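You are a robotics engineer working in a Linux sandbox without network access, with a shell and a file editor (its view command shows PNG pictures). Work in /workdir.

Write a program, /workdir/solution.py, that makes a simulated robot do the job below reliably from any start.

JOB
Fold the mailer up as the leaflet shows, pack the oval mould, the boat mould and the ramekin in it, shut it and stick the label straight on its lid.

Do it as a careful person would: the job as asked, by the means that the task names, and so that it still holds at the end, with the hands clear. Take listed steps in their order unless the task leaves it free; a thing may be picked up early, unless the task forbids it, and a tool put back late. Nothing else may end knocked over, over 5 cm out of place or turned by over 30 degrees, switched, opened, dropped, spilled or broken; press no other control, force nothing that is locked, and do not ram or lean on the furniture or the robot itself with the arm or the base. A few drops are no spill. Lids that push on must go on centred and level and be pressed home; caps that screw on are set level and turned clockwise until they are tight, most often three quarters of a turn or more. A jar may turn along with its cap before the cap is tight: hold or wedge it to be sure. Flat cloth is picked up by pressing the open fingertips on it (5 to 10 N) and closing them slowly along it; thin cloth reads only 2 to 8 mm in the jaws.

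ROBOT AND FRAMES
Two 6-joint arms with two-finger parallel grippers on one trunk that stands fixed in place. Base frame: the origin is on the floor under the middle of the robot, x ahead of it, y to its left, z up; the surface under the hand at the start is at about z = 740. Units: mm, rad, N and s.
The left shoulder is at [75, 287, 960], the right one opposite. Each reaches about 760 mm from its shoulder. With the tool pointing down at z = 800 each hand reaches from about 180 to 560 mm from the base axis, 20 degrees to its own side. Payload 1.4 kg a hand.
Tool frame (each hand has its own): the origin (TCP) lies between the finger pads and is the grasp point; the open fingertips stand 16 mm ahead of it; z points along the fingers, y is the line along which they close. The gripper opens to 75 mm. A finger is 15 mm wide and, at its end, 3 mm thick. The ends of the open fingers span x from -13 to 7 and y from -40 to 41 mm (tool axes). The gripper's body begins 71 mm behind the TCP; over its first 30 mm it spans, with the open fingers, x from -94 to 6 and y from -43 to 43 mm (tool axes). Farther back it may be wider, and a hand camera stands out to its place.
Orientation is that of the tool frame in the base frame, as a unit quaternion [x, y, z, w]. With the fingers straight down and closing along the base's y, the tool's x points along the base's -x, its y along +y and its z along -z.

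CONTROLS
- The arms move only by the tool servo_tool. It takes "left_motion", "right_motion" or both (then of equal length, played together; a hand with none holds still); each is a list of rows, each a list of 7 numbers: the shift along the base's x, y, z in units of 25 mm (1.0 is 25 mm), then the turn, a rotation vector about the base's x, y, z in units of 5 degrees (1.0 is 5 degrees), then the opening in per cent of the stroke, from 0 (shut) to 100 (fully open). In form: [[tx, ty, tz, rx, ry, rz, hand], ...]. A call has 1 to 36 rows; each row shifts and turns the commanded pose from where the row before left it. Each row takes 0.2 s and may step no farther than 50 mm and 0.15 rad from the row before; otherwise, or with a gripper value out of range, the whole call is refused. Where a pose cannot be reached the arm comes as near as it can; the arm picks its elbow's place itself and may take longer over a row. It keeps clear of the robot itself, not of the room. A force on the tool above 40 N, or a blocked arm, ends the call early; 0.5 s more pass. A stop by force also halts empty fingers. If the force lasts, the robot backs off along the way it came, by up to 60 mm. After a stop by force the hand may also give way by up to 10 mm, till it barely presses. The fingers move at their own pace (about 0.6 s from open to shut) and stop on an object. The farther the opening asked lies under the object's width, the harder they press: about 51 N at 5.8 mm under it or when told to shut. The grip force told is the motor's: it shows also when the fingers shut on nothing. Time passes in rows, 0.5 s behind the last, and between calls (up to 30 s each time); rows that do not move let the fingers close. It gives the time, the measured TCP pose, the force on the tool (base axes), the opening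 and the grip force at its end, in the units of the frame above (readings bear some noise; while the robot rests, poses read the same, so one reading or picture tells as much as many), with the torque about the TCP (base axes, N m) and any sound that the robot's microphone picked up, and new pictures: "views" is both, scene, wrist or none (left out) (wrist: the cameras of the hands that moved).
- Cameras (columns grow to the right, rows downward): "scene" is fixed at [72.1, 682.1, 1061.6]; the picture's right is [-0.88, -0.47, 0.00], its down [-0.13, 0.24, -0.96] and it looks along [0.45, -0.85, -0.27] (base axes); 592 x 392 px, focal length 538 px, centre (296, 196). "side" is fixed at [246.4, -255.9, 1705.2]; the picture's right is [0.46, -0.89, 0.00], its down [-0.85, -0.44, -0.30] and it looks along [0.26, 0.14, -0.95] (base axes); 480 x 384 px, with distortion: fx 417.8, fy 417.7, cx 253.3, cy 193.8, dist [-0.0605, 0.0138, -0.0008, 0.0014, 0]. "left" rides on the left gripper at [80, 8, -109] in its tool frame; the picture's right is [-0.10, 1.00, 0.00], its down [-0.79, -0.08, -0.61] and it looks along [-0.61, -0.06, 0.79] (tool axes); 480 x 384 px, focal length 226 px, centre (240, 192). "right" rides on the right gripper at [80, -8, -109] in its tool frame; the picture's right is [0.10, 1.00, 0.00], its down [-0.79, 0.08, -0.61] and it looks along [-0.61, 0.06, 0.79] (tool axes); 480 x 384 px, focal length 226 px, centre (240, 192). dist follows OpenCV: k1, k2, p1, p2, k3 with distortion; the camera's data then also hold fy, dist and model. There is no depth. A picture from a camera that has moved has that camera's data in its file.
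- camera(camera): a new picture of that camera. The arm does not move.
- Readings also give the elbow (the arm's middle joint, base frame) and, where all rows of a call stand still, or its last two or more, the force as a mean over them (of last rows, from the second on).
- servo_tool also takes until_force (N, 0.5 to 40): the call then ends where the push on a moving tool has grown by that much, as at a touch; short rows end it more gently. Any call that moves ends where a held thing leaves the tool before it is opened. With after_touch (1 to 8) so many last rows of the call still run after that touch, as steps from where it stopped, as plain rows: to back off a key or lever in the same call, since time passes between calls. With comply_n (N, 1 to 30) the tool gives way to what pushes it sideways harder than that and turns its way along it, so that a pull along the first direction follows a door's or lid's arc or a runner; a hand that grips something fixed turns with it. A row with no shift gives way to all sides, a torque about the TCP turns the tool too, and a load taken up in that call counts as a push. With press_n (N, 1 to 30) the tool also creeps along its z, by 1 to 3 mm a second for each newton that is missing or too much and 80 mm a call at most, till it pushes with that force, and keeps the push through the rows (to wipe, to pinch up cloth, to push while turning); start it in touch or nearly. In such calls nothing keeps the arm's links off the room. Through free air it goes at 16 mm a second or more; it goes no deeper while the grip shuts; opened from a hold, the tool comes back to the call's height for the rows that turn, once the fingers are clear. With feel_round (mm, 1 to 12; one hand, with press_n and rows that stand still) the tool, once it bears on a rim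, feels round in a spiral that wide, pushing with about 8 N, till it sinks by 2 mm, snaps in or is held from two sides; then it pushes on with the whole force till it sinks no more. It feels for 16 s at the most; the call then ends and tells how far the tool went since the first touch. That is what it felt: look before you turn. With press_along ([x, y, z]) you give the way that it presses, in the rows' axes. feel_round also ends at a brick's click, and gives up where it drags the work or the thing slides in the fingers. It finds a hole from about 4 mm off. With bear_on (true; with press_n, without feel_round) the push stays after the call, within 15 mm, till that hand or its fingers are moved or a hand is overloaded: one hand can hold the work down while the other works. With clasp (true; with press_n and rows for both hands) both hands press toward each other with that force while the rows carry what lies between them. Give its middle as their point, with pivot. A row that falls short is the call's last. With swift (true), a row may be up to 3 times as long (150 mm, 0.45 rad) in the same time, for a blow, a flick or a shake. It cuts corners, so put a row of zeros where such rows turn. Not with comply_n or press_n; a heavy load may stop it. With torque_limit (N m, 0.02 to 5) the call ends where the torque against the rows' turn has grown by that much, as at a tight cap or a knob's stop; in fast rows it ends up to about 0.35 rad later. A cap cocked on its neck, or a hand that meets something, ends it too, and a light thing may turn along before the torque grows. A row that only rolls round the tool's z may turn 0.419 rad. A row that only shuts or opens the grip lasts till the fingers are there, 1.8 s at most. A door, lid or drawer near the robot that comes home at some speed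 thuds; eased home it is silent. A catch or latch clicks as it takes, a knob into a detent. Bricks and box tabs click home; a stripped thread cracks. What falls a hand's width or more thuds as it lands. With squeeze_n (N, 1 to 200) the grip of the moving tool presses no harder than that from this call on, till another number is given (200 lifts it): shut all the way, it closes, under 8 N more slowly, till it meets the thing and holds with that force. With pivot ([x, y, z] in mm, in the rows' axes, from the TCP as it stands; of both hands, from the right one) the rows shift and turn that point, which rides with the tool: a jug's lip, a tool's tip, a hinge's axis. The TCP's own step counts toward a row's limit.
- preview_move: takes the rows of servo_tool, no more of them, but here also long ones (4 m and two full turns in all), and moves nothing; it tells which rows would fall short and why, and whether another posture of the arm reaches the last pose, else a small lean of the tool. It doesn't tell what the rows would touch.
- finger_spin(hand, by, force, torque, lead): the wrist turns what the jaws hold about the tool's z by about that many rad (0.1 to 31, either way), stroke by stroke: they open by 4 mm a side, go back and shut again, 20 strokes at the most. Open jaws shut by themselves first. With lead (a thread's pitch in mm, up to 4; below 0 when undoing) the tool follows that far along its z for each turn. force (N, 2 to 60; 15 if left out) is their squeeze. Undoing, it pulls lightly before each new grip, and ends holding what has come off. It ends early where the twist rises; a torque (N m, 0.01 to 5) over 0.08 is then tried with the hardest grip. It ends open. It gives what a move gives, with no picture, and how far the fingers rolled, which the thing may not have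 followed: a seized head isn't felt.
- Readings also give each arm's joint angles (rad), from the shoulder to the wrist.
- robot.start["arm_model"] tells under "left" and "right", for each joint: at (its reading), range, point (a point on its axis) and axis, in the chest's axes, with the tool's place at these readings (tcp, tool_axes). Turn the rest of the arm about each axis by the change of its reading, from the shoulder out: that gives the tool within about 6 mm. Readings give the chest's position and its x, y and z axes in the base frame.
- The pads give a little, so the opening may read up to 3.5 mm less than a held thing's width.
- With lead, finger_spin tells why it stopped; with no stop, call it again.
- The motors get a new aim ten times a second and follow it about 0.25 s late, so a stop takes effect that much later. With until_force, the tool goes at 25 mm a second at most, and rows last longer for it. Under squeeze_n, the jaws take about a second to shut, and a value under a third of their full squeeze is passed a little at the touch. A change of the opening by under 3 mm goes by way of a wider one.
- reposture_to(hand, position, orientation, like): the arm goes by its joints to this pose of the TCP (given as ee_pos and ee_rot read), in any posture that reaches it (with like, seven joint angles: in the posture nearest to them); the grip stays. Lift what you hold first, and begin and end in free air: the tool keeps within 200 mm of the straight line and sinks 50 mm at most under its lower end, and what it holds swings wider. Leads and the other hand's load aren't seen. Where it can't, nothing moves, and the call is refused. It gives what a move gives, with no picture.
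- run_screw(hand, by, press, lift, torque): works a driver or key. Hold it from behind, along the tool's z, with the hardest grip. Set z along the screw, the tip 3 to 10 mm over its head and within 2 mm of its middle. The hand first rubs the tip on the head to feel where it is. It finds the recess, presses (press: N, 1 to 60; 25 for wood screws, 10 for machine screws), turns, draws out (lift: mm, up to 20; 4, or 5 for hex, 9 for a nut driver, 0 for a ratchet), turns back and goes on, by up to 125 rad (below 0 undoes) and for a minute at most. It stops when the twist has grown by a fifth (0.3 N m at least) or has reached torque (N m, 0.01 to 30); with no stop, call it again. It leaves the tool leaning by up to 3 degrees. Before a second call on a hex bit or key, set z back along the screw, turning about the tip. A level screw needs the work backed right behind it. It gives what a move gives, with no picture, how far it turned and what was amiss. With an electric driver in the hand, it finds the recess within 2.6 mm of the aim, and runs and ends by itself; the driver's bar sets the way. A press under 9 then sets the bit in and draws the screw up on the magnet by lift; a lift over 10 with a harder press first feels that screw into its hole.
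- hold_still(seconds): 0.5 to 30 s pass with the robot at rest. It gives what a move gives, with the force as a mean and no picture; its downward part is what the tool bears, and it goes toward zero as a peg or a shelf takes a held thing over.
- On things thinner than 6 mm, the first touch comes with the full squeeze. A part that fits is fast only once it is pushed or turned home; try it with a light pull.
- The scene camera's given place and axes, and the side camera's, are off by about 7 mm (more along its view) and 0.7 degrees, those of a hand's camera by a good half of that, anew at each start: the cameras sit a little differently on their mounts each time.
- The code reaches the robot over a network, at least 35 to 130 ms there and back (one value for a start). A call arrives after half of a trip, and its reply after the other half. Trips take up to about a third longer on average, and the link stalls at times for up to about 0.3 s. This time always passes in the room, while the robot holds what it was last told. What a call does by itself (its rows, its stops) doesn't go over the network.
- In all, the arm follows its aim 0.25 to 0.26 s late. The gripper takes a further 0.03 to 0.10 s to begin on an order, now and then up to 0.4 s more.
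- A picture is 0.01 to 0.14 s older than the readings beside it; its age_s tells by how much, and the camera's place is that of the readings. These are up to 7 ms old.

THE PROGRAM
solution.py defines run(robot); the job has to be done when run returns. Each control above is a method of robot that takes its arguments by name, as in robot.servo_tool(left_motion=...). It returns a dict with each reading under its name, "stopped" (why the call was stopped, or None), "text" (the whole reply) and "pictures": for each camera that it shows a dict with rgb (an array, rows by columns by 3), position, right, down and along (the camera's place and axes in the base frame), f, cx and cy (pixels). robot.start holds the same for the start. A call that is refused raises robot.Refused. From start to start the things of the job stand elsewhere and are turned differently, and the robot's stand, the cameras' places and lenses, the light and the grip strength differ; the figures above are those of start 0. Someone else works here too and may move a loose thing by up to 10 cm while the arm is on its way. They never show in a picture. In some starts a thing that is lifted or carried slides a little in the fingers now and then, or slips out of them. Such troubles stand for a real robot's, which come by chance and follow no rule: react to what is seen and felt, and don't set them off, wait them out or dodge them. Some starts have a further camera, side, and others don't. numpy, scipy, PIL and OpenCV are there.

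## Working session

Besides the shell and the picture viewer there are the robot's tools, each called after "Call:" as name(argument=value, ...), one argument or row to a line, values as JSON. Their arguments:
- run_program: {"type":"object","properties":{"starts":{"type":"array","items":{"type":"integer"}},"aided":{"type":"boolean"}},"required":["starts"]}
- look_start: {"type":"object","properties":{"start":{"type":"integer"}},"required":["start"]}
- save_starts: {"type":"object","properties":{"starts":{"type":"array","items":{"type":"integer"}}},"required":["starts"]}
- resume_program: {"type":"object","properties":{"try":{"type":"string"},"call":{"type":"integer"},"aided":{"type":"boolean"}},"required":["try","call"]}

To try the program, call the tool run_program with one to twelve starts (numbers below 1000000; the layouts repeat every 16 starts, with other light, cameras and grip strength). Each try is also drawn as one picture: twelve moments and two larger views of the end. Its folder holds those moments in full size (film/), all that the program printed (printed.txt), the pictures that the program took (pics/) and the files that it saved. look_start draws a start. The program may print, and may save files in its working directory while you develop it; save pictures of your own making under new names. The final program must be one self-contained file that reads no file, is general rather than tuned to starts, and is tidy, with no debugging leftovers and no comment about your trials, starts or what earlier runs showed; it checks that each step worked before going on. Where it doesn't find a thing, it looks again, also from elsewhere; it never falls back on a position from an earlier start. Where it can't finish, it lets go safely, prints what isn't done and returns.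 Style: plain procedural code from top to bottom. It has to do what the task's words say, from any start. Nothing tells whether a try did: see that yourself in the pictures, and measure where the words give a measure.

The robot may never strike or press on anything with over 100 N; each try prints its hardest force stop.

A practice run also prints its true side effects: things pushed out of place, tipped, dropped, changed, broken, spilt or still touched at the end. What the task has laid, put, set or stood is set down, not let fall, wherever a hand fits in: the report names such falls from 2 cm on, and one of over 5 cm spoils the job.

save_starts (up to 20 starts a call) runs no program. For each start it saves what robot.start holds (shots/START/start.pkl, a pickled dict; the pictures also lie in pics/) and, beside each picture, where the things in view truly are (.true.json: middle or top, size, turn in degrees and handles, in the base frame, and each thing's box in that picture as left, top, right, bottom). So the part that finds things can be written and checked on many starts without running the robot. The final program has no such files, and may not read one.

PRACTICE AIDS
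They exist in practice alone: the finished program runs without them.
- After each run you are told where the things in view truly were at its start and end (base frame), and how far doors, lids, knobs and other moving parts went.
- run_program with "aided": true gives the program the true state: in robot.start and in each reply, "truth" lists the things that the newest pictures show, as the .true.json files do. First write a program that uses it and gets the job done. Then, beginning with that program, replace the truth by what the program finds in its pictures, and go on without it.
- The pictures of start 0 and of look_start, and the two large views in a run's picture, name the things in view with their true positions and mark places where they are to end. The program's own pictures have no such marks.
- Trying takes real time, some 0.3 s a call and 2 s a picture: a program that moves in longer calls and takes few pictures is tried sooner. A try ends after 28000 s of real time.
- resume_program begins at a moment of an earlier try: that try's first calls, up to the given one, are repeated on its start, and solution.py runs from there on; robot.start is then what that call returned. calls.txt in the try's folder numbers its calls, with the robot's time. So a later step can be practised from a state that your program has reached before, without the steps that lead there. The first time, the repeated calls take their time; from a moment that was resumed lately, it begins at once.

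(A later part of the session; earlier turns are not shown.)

View /workdir/runs/105_start65/film.png

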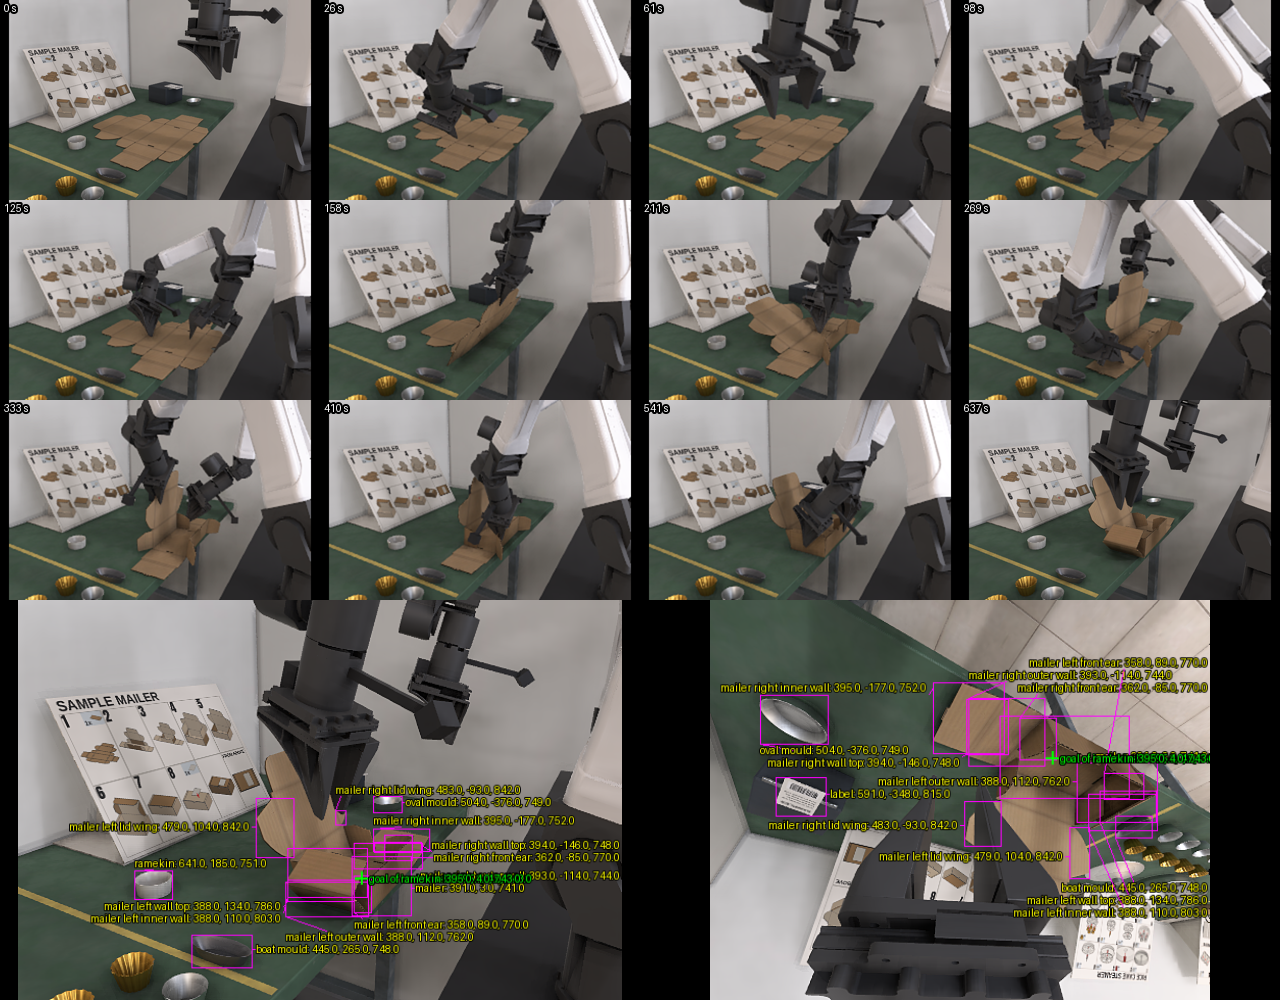

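```bash
cd /workdir && for d in runs/10[346]_*; do echo "$(basename $d | cut -c1-3,10-) $(grep -h ' obs ' $d/out.txt | awk '{for(i=1;i<=NF;i++) if($i~/^(back|bear.|fear.|outer.)=/ || $i~/^(back|front|lid)~/) printf "%s ", $i}' | cut -d' ' -f4-16) | $(grep -h ' side \[' $d/out.txt | awk '{for(i=1;i<=NF;i++) if($i~/^back[=~][0-9]*\./) printf "%s ", $i}') $(grep -h ' down \[.*top' $d/out.txt | sed 's/.*\] \([LR]top.[0-9]*\).*/\1/' | tr '\n' ' ')"; done; f(){ sed -n "$2,$3p" runs/$1/calls.txt | awk '{if(p)printf "%s%s ", (NR%10==0?"["$1"]":""), (substr($4,1,1)=="s"?$2-p:substr($4,1,1)); p=$2}'; echo; }; f 105_start65 110 258; grep MARK runs/106_start65/out.txt | sed -n 7,14p | tr '\n' ' '; f 106_start65 110 245
```

```text
10332 back=91 bearL=-35 bearR=-39 front~75 back=88 bearR=88 bearL=88 fearR=87 fearL=87 outerL=29 outerL=92 fearL=87 bearL=82 | back~89.4 back~89.2  Ltop=98 Rtop=99 
10333 back=91 bearL=-35 bearR=-34 back=90 bearR=87 bearL=88 fearR=87 fearL=87 outerL=31 outerL=91 fearL=87 bearL=83 outerR=30 | back~89.1 back~88.6  Ltop=99 Rtop=99 
10334  |  
10335 back=91 bearL=-35 bearR=-28 back=87 bearR=88 bearL=87 fearR=87 fearL=87 outerL=30 outerL=92 fearL=87 bearL=82 outerR=29 | back~87.6 back~87.5  Ltop=99 Rtop=98 
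10336 back=90 bearL=-35 bearR=-39 back=88 bearR=88 bearL=88 fearR=87 fearL=87 outerL=30 outerL=92 fearL=88 bearL=82 outerR=31 | back~90.1 back~89.6  Ltop=98 Rtop=99 
10337 back=91 bearL=-35 bearR=-33 back=88 bearR=88 bearL=88 fearR=87 fearL=87 outerL=30 outerL=92 fearL=87 bearL=82 outerR=30 | back~87.9 back~87.8  Ltop=97 Rtop=98 
10338 back=91 bearL=-35 bearR=-37 back=88 bearR=88 bearL=88 fearR=87 fearL=87 outerL=30 outerL=92 fearL=88 bearL=83 outerR=29 | back~89.7 back~89.7  Ltop=98 Rtop=98 
10339 back=92 bearL=-35 bearR=-39 back=89 bearR=89 bearL=87 fearR=87 fearL=87 outerL=29 outerL=92 fearL=88 bearL=82 outerR=30 | back~90.8 back~90.4  Ltop=98 Rtop=99 
10340 back=94 bearL=-35 bearR=-42 back=95 bearL=-35 bearR=-45 back=96 bearL=-35 bearR=-46 back=96 bearL=-35 bearR=-46 back=94 | back~88.9 back~85.6  Ltop=99 Rtop=97 
10341 back=91 bearL=-35 bearR=-38 back=89 bearR=89 bearL=88 fearR=87 fearL=87 outerL=29 outerL=92 fearL=88 bearL=83 outerR=29 | back~90.3 back~90.2  Ltop=98 Rtop=98 
10342 back=93 bearL=-35 bearR=-39 back=93 bearR=88 bearL=88 fearR=87 fearL=87 outerL=29 outerL=92 fearL=88 bearL=82 outerR=30 | back~88.9 back~87.8  Ltop=99 Rtop=99 
10343 back=92 bearL=-35 bearR=-38 back=95 bearR=88 bearL=88 fearR=87 fearL=87 outerL=29 outerL=92 fearL=88 bearL=83 outerR=29 | back~89.0 back~88.7  Ltop=98 Rtop=99 
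10444 front~94 fearL=-43 fearR=-39 back=91 back=88 bearR=88 bearL=89 fearR=87 fearL=87 outerL=29 outerL=91 fearL=88 bearL=82 | back~89.8 back~89.7  Ltop=99 Rtop=98 
10445 back=92 back=91 bearR=88 bearL=89 fearR=87 fearL=87 outerL=30 outerL=92 fearL=88 bearL=83 outerR=29 outerR=91 fearR=88 | back~90.8 back~90.7  Ltop=99 Rtop=97 
10446 back=91 back=91 bearR=88 bearL=88 fearR=87 fearL=87 outerL=31 outerL=92 fearL=88 bearL=82 outerR=30 outerR=90 fearR=88 | back~89.4 back~89.2  Ltop=99 Rtop=98 
10447 back=91 back=90 bearR=88 bearL=88 fearR=87 fearL=87 outerL=30 outerL=92 fearL=88 bearL=83 outerR=29 outerR=91 fearR=87 | back~90.1 back~90.0  Ltop=98 Rtop=98 
10448 front~75 back=91 back=89 bearR=88 bearL=87 fearR=87 fearL=87 outerL=30 outerL=91 fearL=88 bearL=82 outerR=30 outerR=91 | back~89.6 back~88.6  Ltop=98 Rtop=99 
10449 back=92 back=92 bearR=88 bearL=88 fearR=87 fearL=87 outerL=29 outerL=92 fearL=88 bearL=83 outerR=29 outerR=92 fearR=87 | back~87.9 back~87.8  Ltop=99 Rtop=98 
10450 back=93 back=92 bearR=88 bearL=89 fearR=87 fearL=87 outerL=30 outerL=92 fearL=88 bearL=83 outerR=29 outerR=91 fearR=88 | back~91.1 back~91.0  Ltop=98 Rtop=98 
10451 back=91 front~75 back=91 bearR=87 bearL=88 fearR=87 fearL=87 outerL=30 outerL=92 fearL=88 bearL=83 outerR=29 outerR=92 | back~89.4 back~89.4  Ltop=99 Rtop=98 
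10452 back=91 back=89 bearR=89 bearL=88 fearR=87 fearL=87 outerL=30 outerL=92 fearL=87 bearL=82 outerR=30 outerR=90 fearR=88 | back~90.8 back~90.5  Ltop=98 Rtop=99 
10453 back=91 back=90 bearR=88 bearL=89 fearR=87 fearL=87 outerL=30 outerL=92 fearL=88 bearL=83 outerR=29 outerR=91 fearR=88 | back~89.8 back~89.8  Ltop=99 Rtop=98 
10454 back=92 back=90 bearR=88 bearL=88 fearR=87 fearL=87 outerL=29 outerL=92 fearL=88 bearL=83 outerR=30 outerR=91 fearR=88 | back~90.5 back~90.4  Ltop=99 Rtop=99 
10455 back=92 back=90 bearR=89 bearL=89 fearR=87 fearL=87 outerL=30 outerL=92 fearL=88 bearL=82 outerR=30 outerR=91 fearR=88 | back~90.6 back~90.1  Ltop=98 Rtop=98 
10656 back=95 back=93 bearR=89 bearL=89 fearR=87 fearL=87 outerL=29 outerL=92 fearL=88 bearL=83 outerR=30 outerR=91 fearR=88 | back~91.2 back~91.1  Ltop=99 Rtop=98 
10661 back=91 back=90 front~80 bearR=88 bearL=89 fearR=87 fearL=87 outerL=29 outerL=92 fearL=88 bearL=83 outerR=30 outerR=91 | back~89.7 back~89.5  Ltop=99 Rtop=98 
10663 back=0 back=0 back=0 back=0  |  
10665 back=94 back=92 bearR=88 bearL=88 fearR=87 fearL=87 outerL=29 outerL=92 fearL=88 bearL=82 outerR=31 outerR=92 fearR=88 | back~87.4 back~87.4  Ltop=98 Rtop=99 
10667 back=90 back=89 bearR=88 bearL=88 fearR=87 fearL=87 outerL=30 outerL=92 fearL=87 bearL=82 outerR=31 outerR=91 fearR=88 | back~88.6 back~88.6  Ltop=99 Rtop=98 
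1.3 1.3 1.2 4.6 1.7 1.9 h c [119]2.4 3.1 0.9 0.8 2.5 2.1 4.1 8 1.2 2.5 [129]1.7 1.1 1 1.5 1 1.1 1.4 1.3 1.3 1.2 [139]1.3 1.2 1.3 1.3 5.6 2.7 2.3 1.9 h c [149]2.3 3.6 0.9 1 0.9 0.8 2.7 3.3 1.5 2.2 [159]1.9 h c 2.4 4.4 1 0.9 1.1 0.8 3.2 [169]2.5 2.3 1.9 h c 2.1 4.2 1 0.9 0.9 [179]4.8 2.3 3.3 2.5 1.9 h c 2.3 4.3 0.8 [189]1.9 h c 2.3 4 0.8 0.9 0.9 0.8 3.6 [199]1.3 1.9 h c 2.3 4.1 0.9 0.9 0.8 0.9 [209]4.7 2.3 1.9 2.9 2.1 h c 2.4 3.8 0.9 [219]0.8 1.1 0.9 2.9 4.4 1.2 1.9 h c 2.3 [229]3.4 0.8 0.9 0.8 0.9 4.2 2 3 2.7 1.8 [239]h c 2.1 2.7 2.5 0.8 1.9 h c 2.2 [249]3.5 0.9 2.7 1.9 1.1 2 h c 2.3 3.6 
126 MARK front 151 MARK back 151 MARK _fold_walls 181 MARK bearR 205 MARK bearL 223 MARK fearR 252 MARK fearL 252 MARK _fold_ears 1.3 1.3 1.3 1.2 1.3 1.3 1.3 4.6 [119]1.7 2 h c 2.8 3.1 2.8 2.1 4.4 8.1 [129]1 2.5 1.7 1.1 1.5 1.1 1.1 1.2 1.3 1.3 [139]1.3 1.2 1.3 1.3 1.3 1.3 5.6 2.8 2.5 1.9 [149]h c 2.3 4 0.9 3.3 3.3 1.5 2.3 1.9 [159]h c 2.4 4.5 0.8 3.4 2.7 2.3 2 h [169]c 2 4.3 0.8 0.9 4.8 2.4 3.3 2.6 1.9 [179]h c 2.6 4.4 0.8 2 h c 2.1 4 [189]3.1 1.3 2.1 h c 2.4 4.2 0.8 0.9 4.8 [199]2.4 3.3 2.5 1.9 h c 2.5 3.9 0.8 2.6 [209]4 1.4 2 h c 2.1 3.4 4.3 2.1 2.9 [219]2.5 2 h c 2.3 2.8 2.5 1.1 2.1 h [229]c 2.4 3.6 0.9 0.9 0.8 0.9 2.8 0.9 1.9 [239]h c 2.2 3.5 0.9 0.8 4.5 
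```

```bash
cd /workdir && ls && cat core.py ops.py
```

```text
__pycache__
begin.py
build.py
cal.py
chain.py
core.py
d1.txt
d2.txt
dev.py
devlog.py
dry.py
e1.py
e2.py
e3.py
edit.py
fallback1.py
final.py
find.py
job.py
kin.py
label.py
lid.py
mk.sh
mkstub.sh
mont.py
near.sh
o.sh
old
ops.py
pack.py
pics
pre.py
rd.sh
replay.py
room.py
runs
seen.py
shots
solution.py
start0
steps.py
sum.sh
t1.py
t10.py
t11.py
t12.py
t13.py
t14.py
t15.py
t16.py
t17.py
t18.py
t19.py
t2.py
t20.py
t21.py
t22.py
t23.py
t24.py
t25.py
t26.py
t27.py
t28.py
t29.py
t3.py
t30.py
t31.py
t32.py
t4.py
t5.py
t6.py
t7.py
t8.py
t9.py
texts.py
vis.py
viz.py
x1.py
x2.py
import numpy as np
from kin import *
HANDS=('left','right')
OTHER={'left':'right','right':'left'}
KP=np.array([80,80,80,10,10,10.])
BAND=np.radians([[-0.55,-1.7,-1.5,-1.0,-0.75,-0.85],[0.55,1.6,0.9,1.1,0.65,0.8]])
PLAY=np.radians([0.11,0.1,0.05,0.05,0.07,0.03])
FLEX=np.radians([0,0.13,0.1,0.6,0.7,0.2])
LAG=np.array([0,0,0,0.8,0.8,0.8])
TIP=np.array([1,0,16.])
TABLE=740.
S={}
def mark(name): pass
def sag(h,q):
    T,P,A=fk(h,q)
    c=np.array([(P[1]+P[2])/2,(P[2]+P[3])/2,(P[3]+P[4])/2,P[5],T[:3,3]+T[:3,:3]@[-35,0,-90]]); m=np.array([1.2,0.9,0.45,0.35,0.7])*9.81e-3
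    tau=[0]+[A[j]@np.cross(m[j-1:]@(c[j-1:]-P[j]),[0,0,-1]) for j in range(1,6)]
    return FLEX*(tau-np.array([0,7,6,0.3,0,0]))
def begin(r):
    for h in HANDS:
        q=six(r,h)
        S[h]=dict(q=q,Tc=readpose(r,h),band=BAND.copy(),way=np.zeros(6),off=np.zeros(6),grip=r[h+'_width'],F=np.zeros(3),unsure=False)
        S[h]['aim']=true_pose(h)
    S['r']=r
def joints(h):
    s=S[h]; return s['q']+s['off']+sag(h,s['q'])
def true_pose(h): return fk(h,joints(h))[0]
def at(T,p): return np.asarray(p,float)@T[:3,:3].T+T[:3,3]
def tip(h,pt=TIP): return at(true_pose(h),pt)
def tool(az,tilt,roll,p,pt=TIP):
    R=rotv([0,0,np.radians(az)])@rotv([0,np.radians(180-tilt),0])@rotv([0,0,np.radians(roll)])
    return pose(R,np.array(p,float)-R@pt)
def shifted(T,d): return pose(T[:3,:3],T[:3,3]+d)
def raised(T,z): return shifted(T,[0,0,z])
def turned(a): return pose(rotv([0,0,np.radians(a)]),[0,0,0])
def line(T0,T1,step=25,rstep=0.1,pt=TIP):
    a,b=at(T0,pt),at(T1,pt); rv=logr(T1[:3,:3]@T0[:3,:3].T)
    n=int(max(1,np.ceil(np.linalg.norm(b-a)/step),np.ceil(np.linalg.norm(rv)/rstep)))
    out=[]
    for t in np.arange(1,n+1)/n:
        R=rotv(rv*t)@T0[:3,:3]; out.append(pose(R,a+(b-a)*t-R@pt))
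    return out
def commands(h,track):
    s=S[h]; q=(s['qd'] if np.any(s['F'][:3]) and 'qd' in s else s['q']).copy(); way=s['way'].copy(); seed=joints(h); out=[]; driven=np.zeros(6,bool); first=q; worst=0
    for T,g,F in track:
        seed,err=ik(h,T,seed)
        worst=max(worst,err)
        qd=seed-s['off']; qd=qd-sag(h,qd); d=qd-q; go=np.abs(d)>np.radians([0.06,0.06,0.08,0.12,0.15,0.3])
        way=np.where(go,np.sign(d),way); q=np.where(go,qd,q); driven|=go
        load=np.zeros(6)
        if np.any(F[:3]):
            Tt,P,A=fk(h,seed); load=(np.cross(A,at(Tt,F[3:6] if len(F)>3 else TIP)-P)@F[:3]+(A@F[6:] if len(F)>6 else 0))/1000/KP
        lead=np.where(way>0,s['band'][1],np.where(way<0,s['band'][0],0))
        out.append((q+lead+load,g,way,q))
    if worst>3: print('UNREACH',h,round(worst),T[:3,3].round())
    if worst>40: raise RuntimeError('out of reach')
    qs=np.array([first]+[o[3] for o in out]); haste=np.r_[LAG*(qs[2:]-qs[:-2])/2,np.zeros((1,6))]
    over=np.max([np.maximum(o[0]-HI,LO-o[0]) for o in out],0) #dev
    if over.max()>0.02: print('CLIP',h,np.degrees(np.maximum(over,0)).round()) #dev
    return [(np.clip(o[0]+d,LO,HI),*o[1:]) for o,d in zip(out,haste)],driven
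def take(r):
    S['r']=r; S.setdefault('heard',[]).extend(w for w in('click','thud') if w in r['text'])
    for h in HANDS: S[h]['q']=six(r,h)-PLAY*S[h]['way']
def rows_for(plan,n):
    """rows of servo_tool that lead through the planned joint commands, and the plan's index for each row"""
    last={h:S[h]['Tc'] for h in plan}; rows={h:[] for h in plan}; index=[]
    for k in range(n):
        Ts={h:fk(h,plan[h][k][0])[0] for h in plan}
        ds={h:np.r_[Ts[h][:3,3]-last[h][:3,3],logr(Ts[h][:3,:3]@last[h][:3,:3].T)] for h in plan}
        m=int(max(max(np.linalg.norm(d[:3])/49,np.linalg.norm(d[3:])/0.148) for d in ds.values()))+1
        for h,d in ds.items():
            rows[h]+=[[*map(float,d[:3]/m/25),*map(float,np.degrees(d[3:])/m/5),float(np.clip(plan[h][k][1]/0.75,0,100))]]*m
        last=Ts; index+=[k]*m
    return rows,index
def advance(T,rows,short=0):
    """the robot's commanded pose after rows, the last of which fell short by so much"""
    for k,row in enumerate(np.array(rows)):
        if k==len(rows)-1: row=row*max(0,1-short/max(25*np.linalg.norm(row[:3]),0.1))
        T=pose(rotv(np.radians(5*row[3:6]))@T[:3,:3],T[:3,3]+25*row[:3])
    return T
def number_after(text,word): return float(text.split(word)[1].split()[0])
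def play(robot,tracks,learn=True,again=3):
    """move the hands together along tracks of (pose, opening, load), and go on after harmless stops"""
    n=max(len(t) for t in tracks.values()); tracks={h:t+t[-1:]*(n-len(t)) for h,t in tracks.items()}; plan={}; driven={}
    for h,t in tracks.items(): plan[h],driven[h]=commands(h,[(T,t[k-1][1] if 0<k<n-1 else w,F) for k,(T,w,F) in enumerate(t)])
    rows,index=rows_for(plan,n)
    for a in range(0,len(index),36):
        r=robot.servo_tool(views='none',**{h+'_motion':rows[h][a:a+36] for h in plan})
        short={h:text for h in plan for name,text in r.items() if name.startswith(h+' hand out of reach')}; why=r['stopped'] or next(iter(short.values()),'')
        end=min(a+(int(number_after(why,'row ')) if 'row ' in why else 36),len(index)); k=index[end-1]
        for h in plan:
            S[h]['Tc']=advance(S[h]['Tc'],rows[h][a:end],number_after(short[h],'short by ') if h in short else 0)
            S[h].update(way=plan[h][k][2],qd=plan[h][k][3],aim=tracks[h][k][0],grip=tracks[h][k][1],F=tracks[h][k][2],unsure=h in short or S[h]['unsure'])
        anew={h:readpose(r,h) if r['stopped'] else advance(readpose(S['r'],h),rows.get(h,[])[a:end]) for h in HANDS}; take(r)
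        gap=lambda h,T:np.linalg.norm(T[:3,3]-r[h+'_ee_pos'])
        gave_way=any(gap(h,S[h]['Tc'])>45>gap(h,anew[h])+20 for h in plan if not np.any(S[h]['F'][:3]))
        if r['stopped'] or gave_way:
            print('STOP',why[:90] or 'gave way'); bearing={h:[(S[h]['aim'],S[h]['grip'],S[h]['F'])] for h in HANDS if h not in plan and np.any(S[h]['F'][:3])}
            for h in HANDS:
                S[h].update(Tc=anew[h],unsure=not r['stopped'])
                if h not in bearing: S[h].update(way=np.zeros(6),aim=true_pose(h),F=np.zeros(3))
            harmless='left the tool' in why and not any(S[h].get('load') for h in plan)
            if again and harmless: return play(robot,{**bearing,**{h:t[k:]+t[-1:] for h,t in tracks.items()}},False,again-1)
            if again and not r['stopped']: return play(robot,{**bearing,**{h:track(h,[t[k][0]],t[k][1])+t[k:] for h,t in tracks.items()}},False,again-1)
            if again and bearing: play(robot,bearing,again=0)
            return r
        if short:
            print('NOTE',*short,why)
            return play(robot,{h:t[k+1+3*(3-again):]+t[-1:] for h,t in tracks.items()},False,again-1) if again else r
    for h in plan:
        s=S[h]
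        if learn and not np.any(s['F'][:3]):
            short=np.clip(s['qd']-s['q'],-0.01,0.01)
            for j in np.flatnonzero(driven[h]): s['band'][int(s['way'][j]>0),j]+=0.6*short[j]
            s['band']=np.clip(s['band'],BAND-0.03,BAND+0.03)
    return r
def fresh(robot,h):
    """have the robot take a known commanded pose again; the hand must be in free air"""
    r=robot.hold_still(seconds=0.5); p=np.array(r[h+'_ee_pos'])+[0,0,15]
    take(robot.reposture_to(hand=h,position=list(p),orientation=list(r[h+'_ee_rot']),like=list(r[h+'_joint angles'])))
    S[h].update(Tc=pose(readpose(r,h)[:3,:3],p),aim=true_pose(h),way=np.zeros(6),unsure=False)
def track(h,poses,grip=None,F=(0,0,0),step=25,rstep=0.1,still=1,start=None):
    g=S[h]['grip'] if grip is None else grip; T0=S[h]['aim'] if start is None else start; out=[]
    for T in poses: out+=line(T0,T,step,rstep); T0=T
    return [(T,g,np.array(F,float)) for T in out+[T0]*still]
def miss(h): return tip(h)-at(S[h]['aim'],TIP)
def settle(robot,hands,tol=1.2):
    for _ in range(4):
        off=[h for h in hands if np.linalg.norm(miss(h))>tol]
        if not off: break
        play(robot,{h:track(h,[],still=1) for h in off})
def go(robot,h,*poses,tol=None,learn=True,**kw):
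    play(robot,{h:track(h,poses,**kw)},learn)
    if tol is not None: settle(robot,[h],tol)
    return S['r']
def lean(h,back,out,spin,p,pt=TIP):
    """tool pose with its point pt at p; the wrist leans toward the robot and to the hand's own side, and spin turns the camera from the robot to that side"""
    s=SIDE[h]; k=np.sin(np.radians(spin))**2; turn=lambda *v:rotv(np.radians(v))
    R=turn(0,-back*k,0)@turn(-out*s,0,0)@turn(0,-back*(1-k),0)@turn(0,0,-spin*s)@np.diag([-1.,1,-1])
    return pose(R,np.array(p,float)-R@pt)
from cal import *
from dev import P,mark
import dev
def bv(F): return S['box'][:3,:3]@np.array(F,float)
def where(h,pt=TIP): return at(inv(S['box']),tip(h,pt)).round(1)
def A(*names):
    t={dev.short(a['name']):a['now'] for a in dev.R[0].known.values() if 'now' in a}
    new={dev.short(a['name']) for a in dev.R[0].last.get('truth') or []}
    return ' '.join(f"{n}{'=' if n in new else '~'}{t.get(n,'?')}" for n in names)
def key(att,p,w=0,F=(0,0,0)): return np.r_[att,p,w,F].astype(float)
def mv(k,x=0,y=0,z=0,w=0): return k+np.r_[0,0,0,x,y,z,w,0,0,0]
def free(k): return np.r_[k[:7],0,0,0]
def load(k,F): return np.r_[k[:7],F]
def kpose(h,k,side=0):
    s=SIDE[h]; pt=np.array([1,side*s*k[6]/2,16.])
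    return S['box']@lean(h,*k[:3],k[3:6]*[1,s,1],pt),k[6],np.r_[bv(k[7:]*[1,s,1]),pt]
def path(h,keys,side=0,step=8,fast=30,still=1):
    T,w,F=kpose(h,keys[0],side); F0=F if np.any(S[h]['F'][:3]) else np.zeros(3)
    out=[(t,w,F0) for t in line(S[h]['aim'],T,fast,0.13)[:-1]]+[(T,w,F)]
    for a,b in zip(keys,keys[1:]):
        n=int(max(1,np.ceil(np.linalg.norm((b-a)[3:6])/step),np.ceil(np.abs(b-a)[:3].max()/6),np.ceil(abs(b-a)[6]/12),np.ceil(np.abs(b-a)[7:].max()/6)))
        out+=[kpose(h,a+(b-a)*t,side) for t in np.arange(1,n+1)/n]
    return out+out[-1:]*still
def run_keys(robot,h,*keys,tol=None,**kw):
    play(robot,{h:path(h,keys,**kw)})
    if tol: settle(robot,[h],tol)
def cs(a): return np.cos(np.radians(a)),np.sin(np.radians(a))
def press(robot,h,att,p,F=18,w=0,z=3):
    run_keys(robot,h,key(att,[*p,z+45],w),key(att,[*p,z+10],w),step=20,tol=2.5)
    run_keys(robot,h,key(att,[*p,z+10],w),key(att,[*p,z],w),key(att,[*p,z],w,(0,0,-F)),step=5,still=2)
def at_box(h,side=0): return where(h,np.array([1,side*SIDE[h]*S['r'][h+'_width']/2,16.]))*[1,SIDE[h],1]
L,R='left','right'
def true_box():
    a=[a for a in dev.R[0].known.values() if a['name']=='mailer'][0]
    return planar(a['centre'][0],a['centre'][1],a['yaw']+90)
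def angles():
    m={'front wall':'front','back wall':'back','lid':'lid','tuck flap':'flap'}
    for s,t in(('left','L'),('right','R')):
        m.update({f'{s} outer wall':'outer'+t,f'{s} wall top':'top'+t,f'{s} inner wall':'inner'+t,f'{s} front ear':'fear'+t,f'{s} back ear':'bear'+t,f'{s} lid wing':'wing'+t})
    return {m[a['name'][7:]]:a['now'] for a in dev.R[0].known.values() if 'now' in a and a['name'][7:] in m}
def sync():
    if 'G' not in S: S['G']=S['box']@inv(true_box())
    S['box']=S['G']@true_box(); S['ang']={'lid':4,**S.get('ang',{}),**angles()}
def yielding(h,p,n):
    _,P_,A_=fk(h,joints(h)); return ((np.cross(A_,p-P_)@n)**2/KP).sum()/1000
def push(robot,h,keys,N,side,most,slack=4,log=None):
    """follow keys whose last three entries give the way of the load, and adapt the push to how far the tip lags"""
    for a,b in zip(keys,keys[1:]):
        for _ in range(3):
            k=lambda k:np.r_[k[:7],k[7:]*N]
            play(robot,{h:path(h,[k(a),k(b)],side,6)[1:]}); a=b
            T,_,F=kpose(h,b,side); p=tip(h,F[3:]); lag=(at(T,F[3:])-p)@F[:3]
            if log: P(log,b[3:6],at_box(h,side),'N',round(N,1),'lag',round(lag,1))
            N=np.clip(N+0.9*lag/yielding(h,p,F[:3]),0.1,most)
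            if lag<slack or N==most: break
    return N
def steer(robot,h,keys,side=0,log=None):
    """follow keys, and add to their load what keeps the fingertip on its way in the box's X and Z; tells whether it kept to it and the other hand kept its hold"""
    extra=np.zeros(3)
    for a,b in zip(keys,keys[1:]):
        if np.linalg.norm(miss(OTHER[h]))>25: return False
        for _ in range(3):
            S[h]['F']=np.zeros(3); play(robot,{h:path(h,[load(k,k[7:]+extra) for k in(a,b)],side,6)[1:]}); a=b
            lag=(b[3:6]-at_box(h,side))[::2]
            if log: log((b[3:6],extra))
            T,P_,A_=fk(h,joints(h)); J=np.cross(A_,at(T,TIP)-P_)@S['box'][:3,:3:2]
            if np.linalg.norm(lag)>18: return False
            if np.linalg.norm(lag)>1.5: extra[::2]+=np.clip(600*np.linalg.solve(J.T/KP@J,lag),-2,2); extra/=max(1,np.linalg.norm(extra)/8)
            if np.linalg.norm(lag)<3.5: break
    return True
def back_off(robot,h,w,far=90):
    """stop pushing, open the fingers and draw them back along their length"""
    T=S[h]['aim']=true_pose(h); go(robot,h,T,grip=w,still=3,learn=False); go(robot,h,shifted(T,-far*T[:3,2]),step=15)
def spot(name,x,y,off,**ang):
    """a point beside a panel, given as on the flat blank, and the panel's inward normal"""
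    T=frames(ang)[IDX[name]]; return at(T,[x,y,THICK/2+off]),T[:3,2]
def ramp(t,ts,vs): return np.interp(t,ts,vs)
def trace(robot,h,tr,n=2,names=(),side=0):
    for i in range(0,len(tr),n):
        play(robot,{h:tr[i:i+n]}); T,_,F=tr[i:i+n][-1]
        P(' tr',(at(inv(S['box'])@T,F[3:] if len(F)>3 else TIP)*[1,SIDE[h],1]),at_box(h,side),A(*names))
def jaw(robot,h,w,**opts):
    r=robot.servo_tool(**{h+'_motion':[[0,0,0,0,0,0,float(w/0.75)]]},**opts); S[h]['grip']=w; take(r)
    return r[h+'_width'],r[h+'_grip_force']
```

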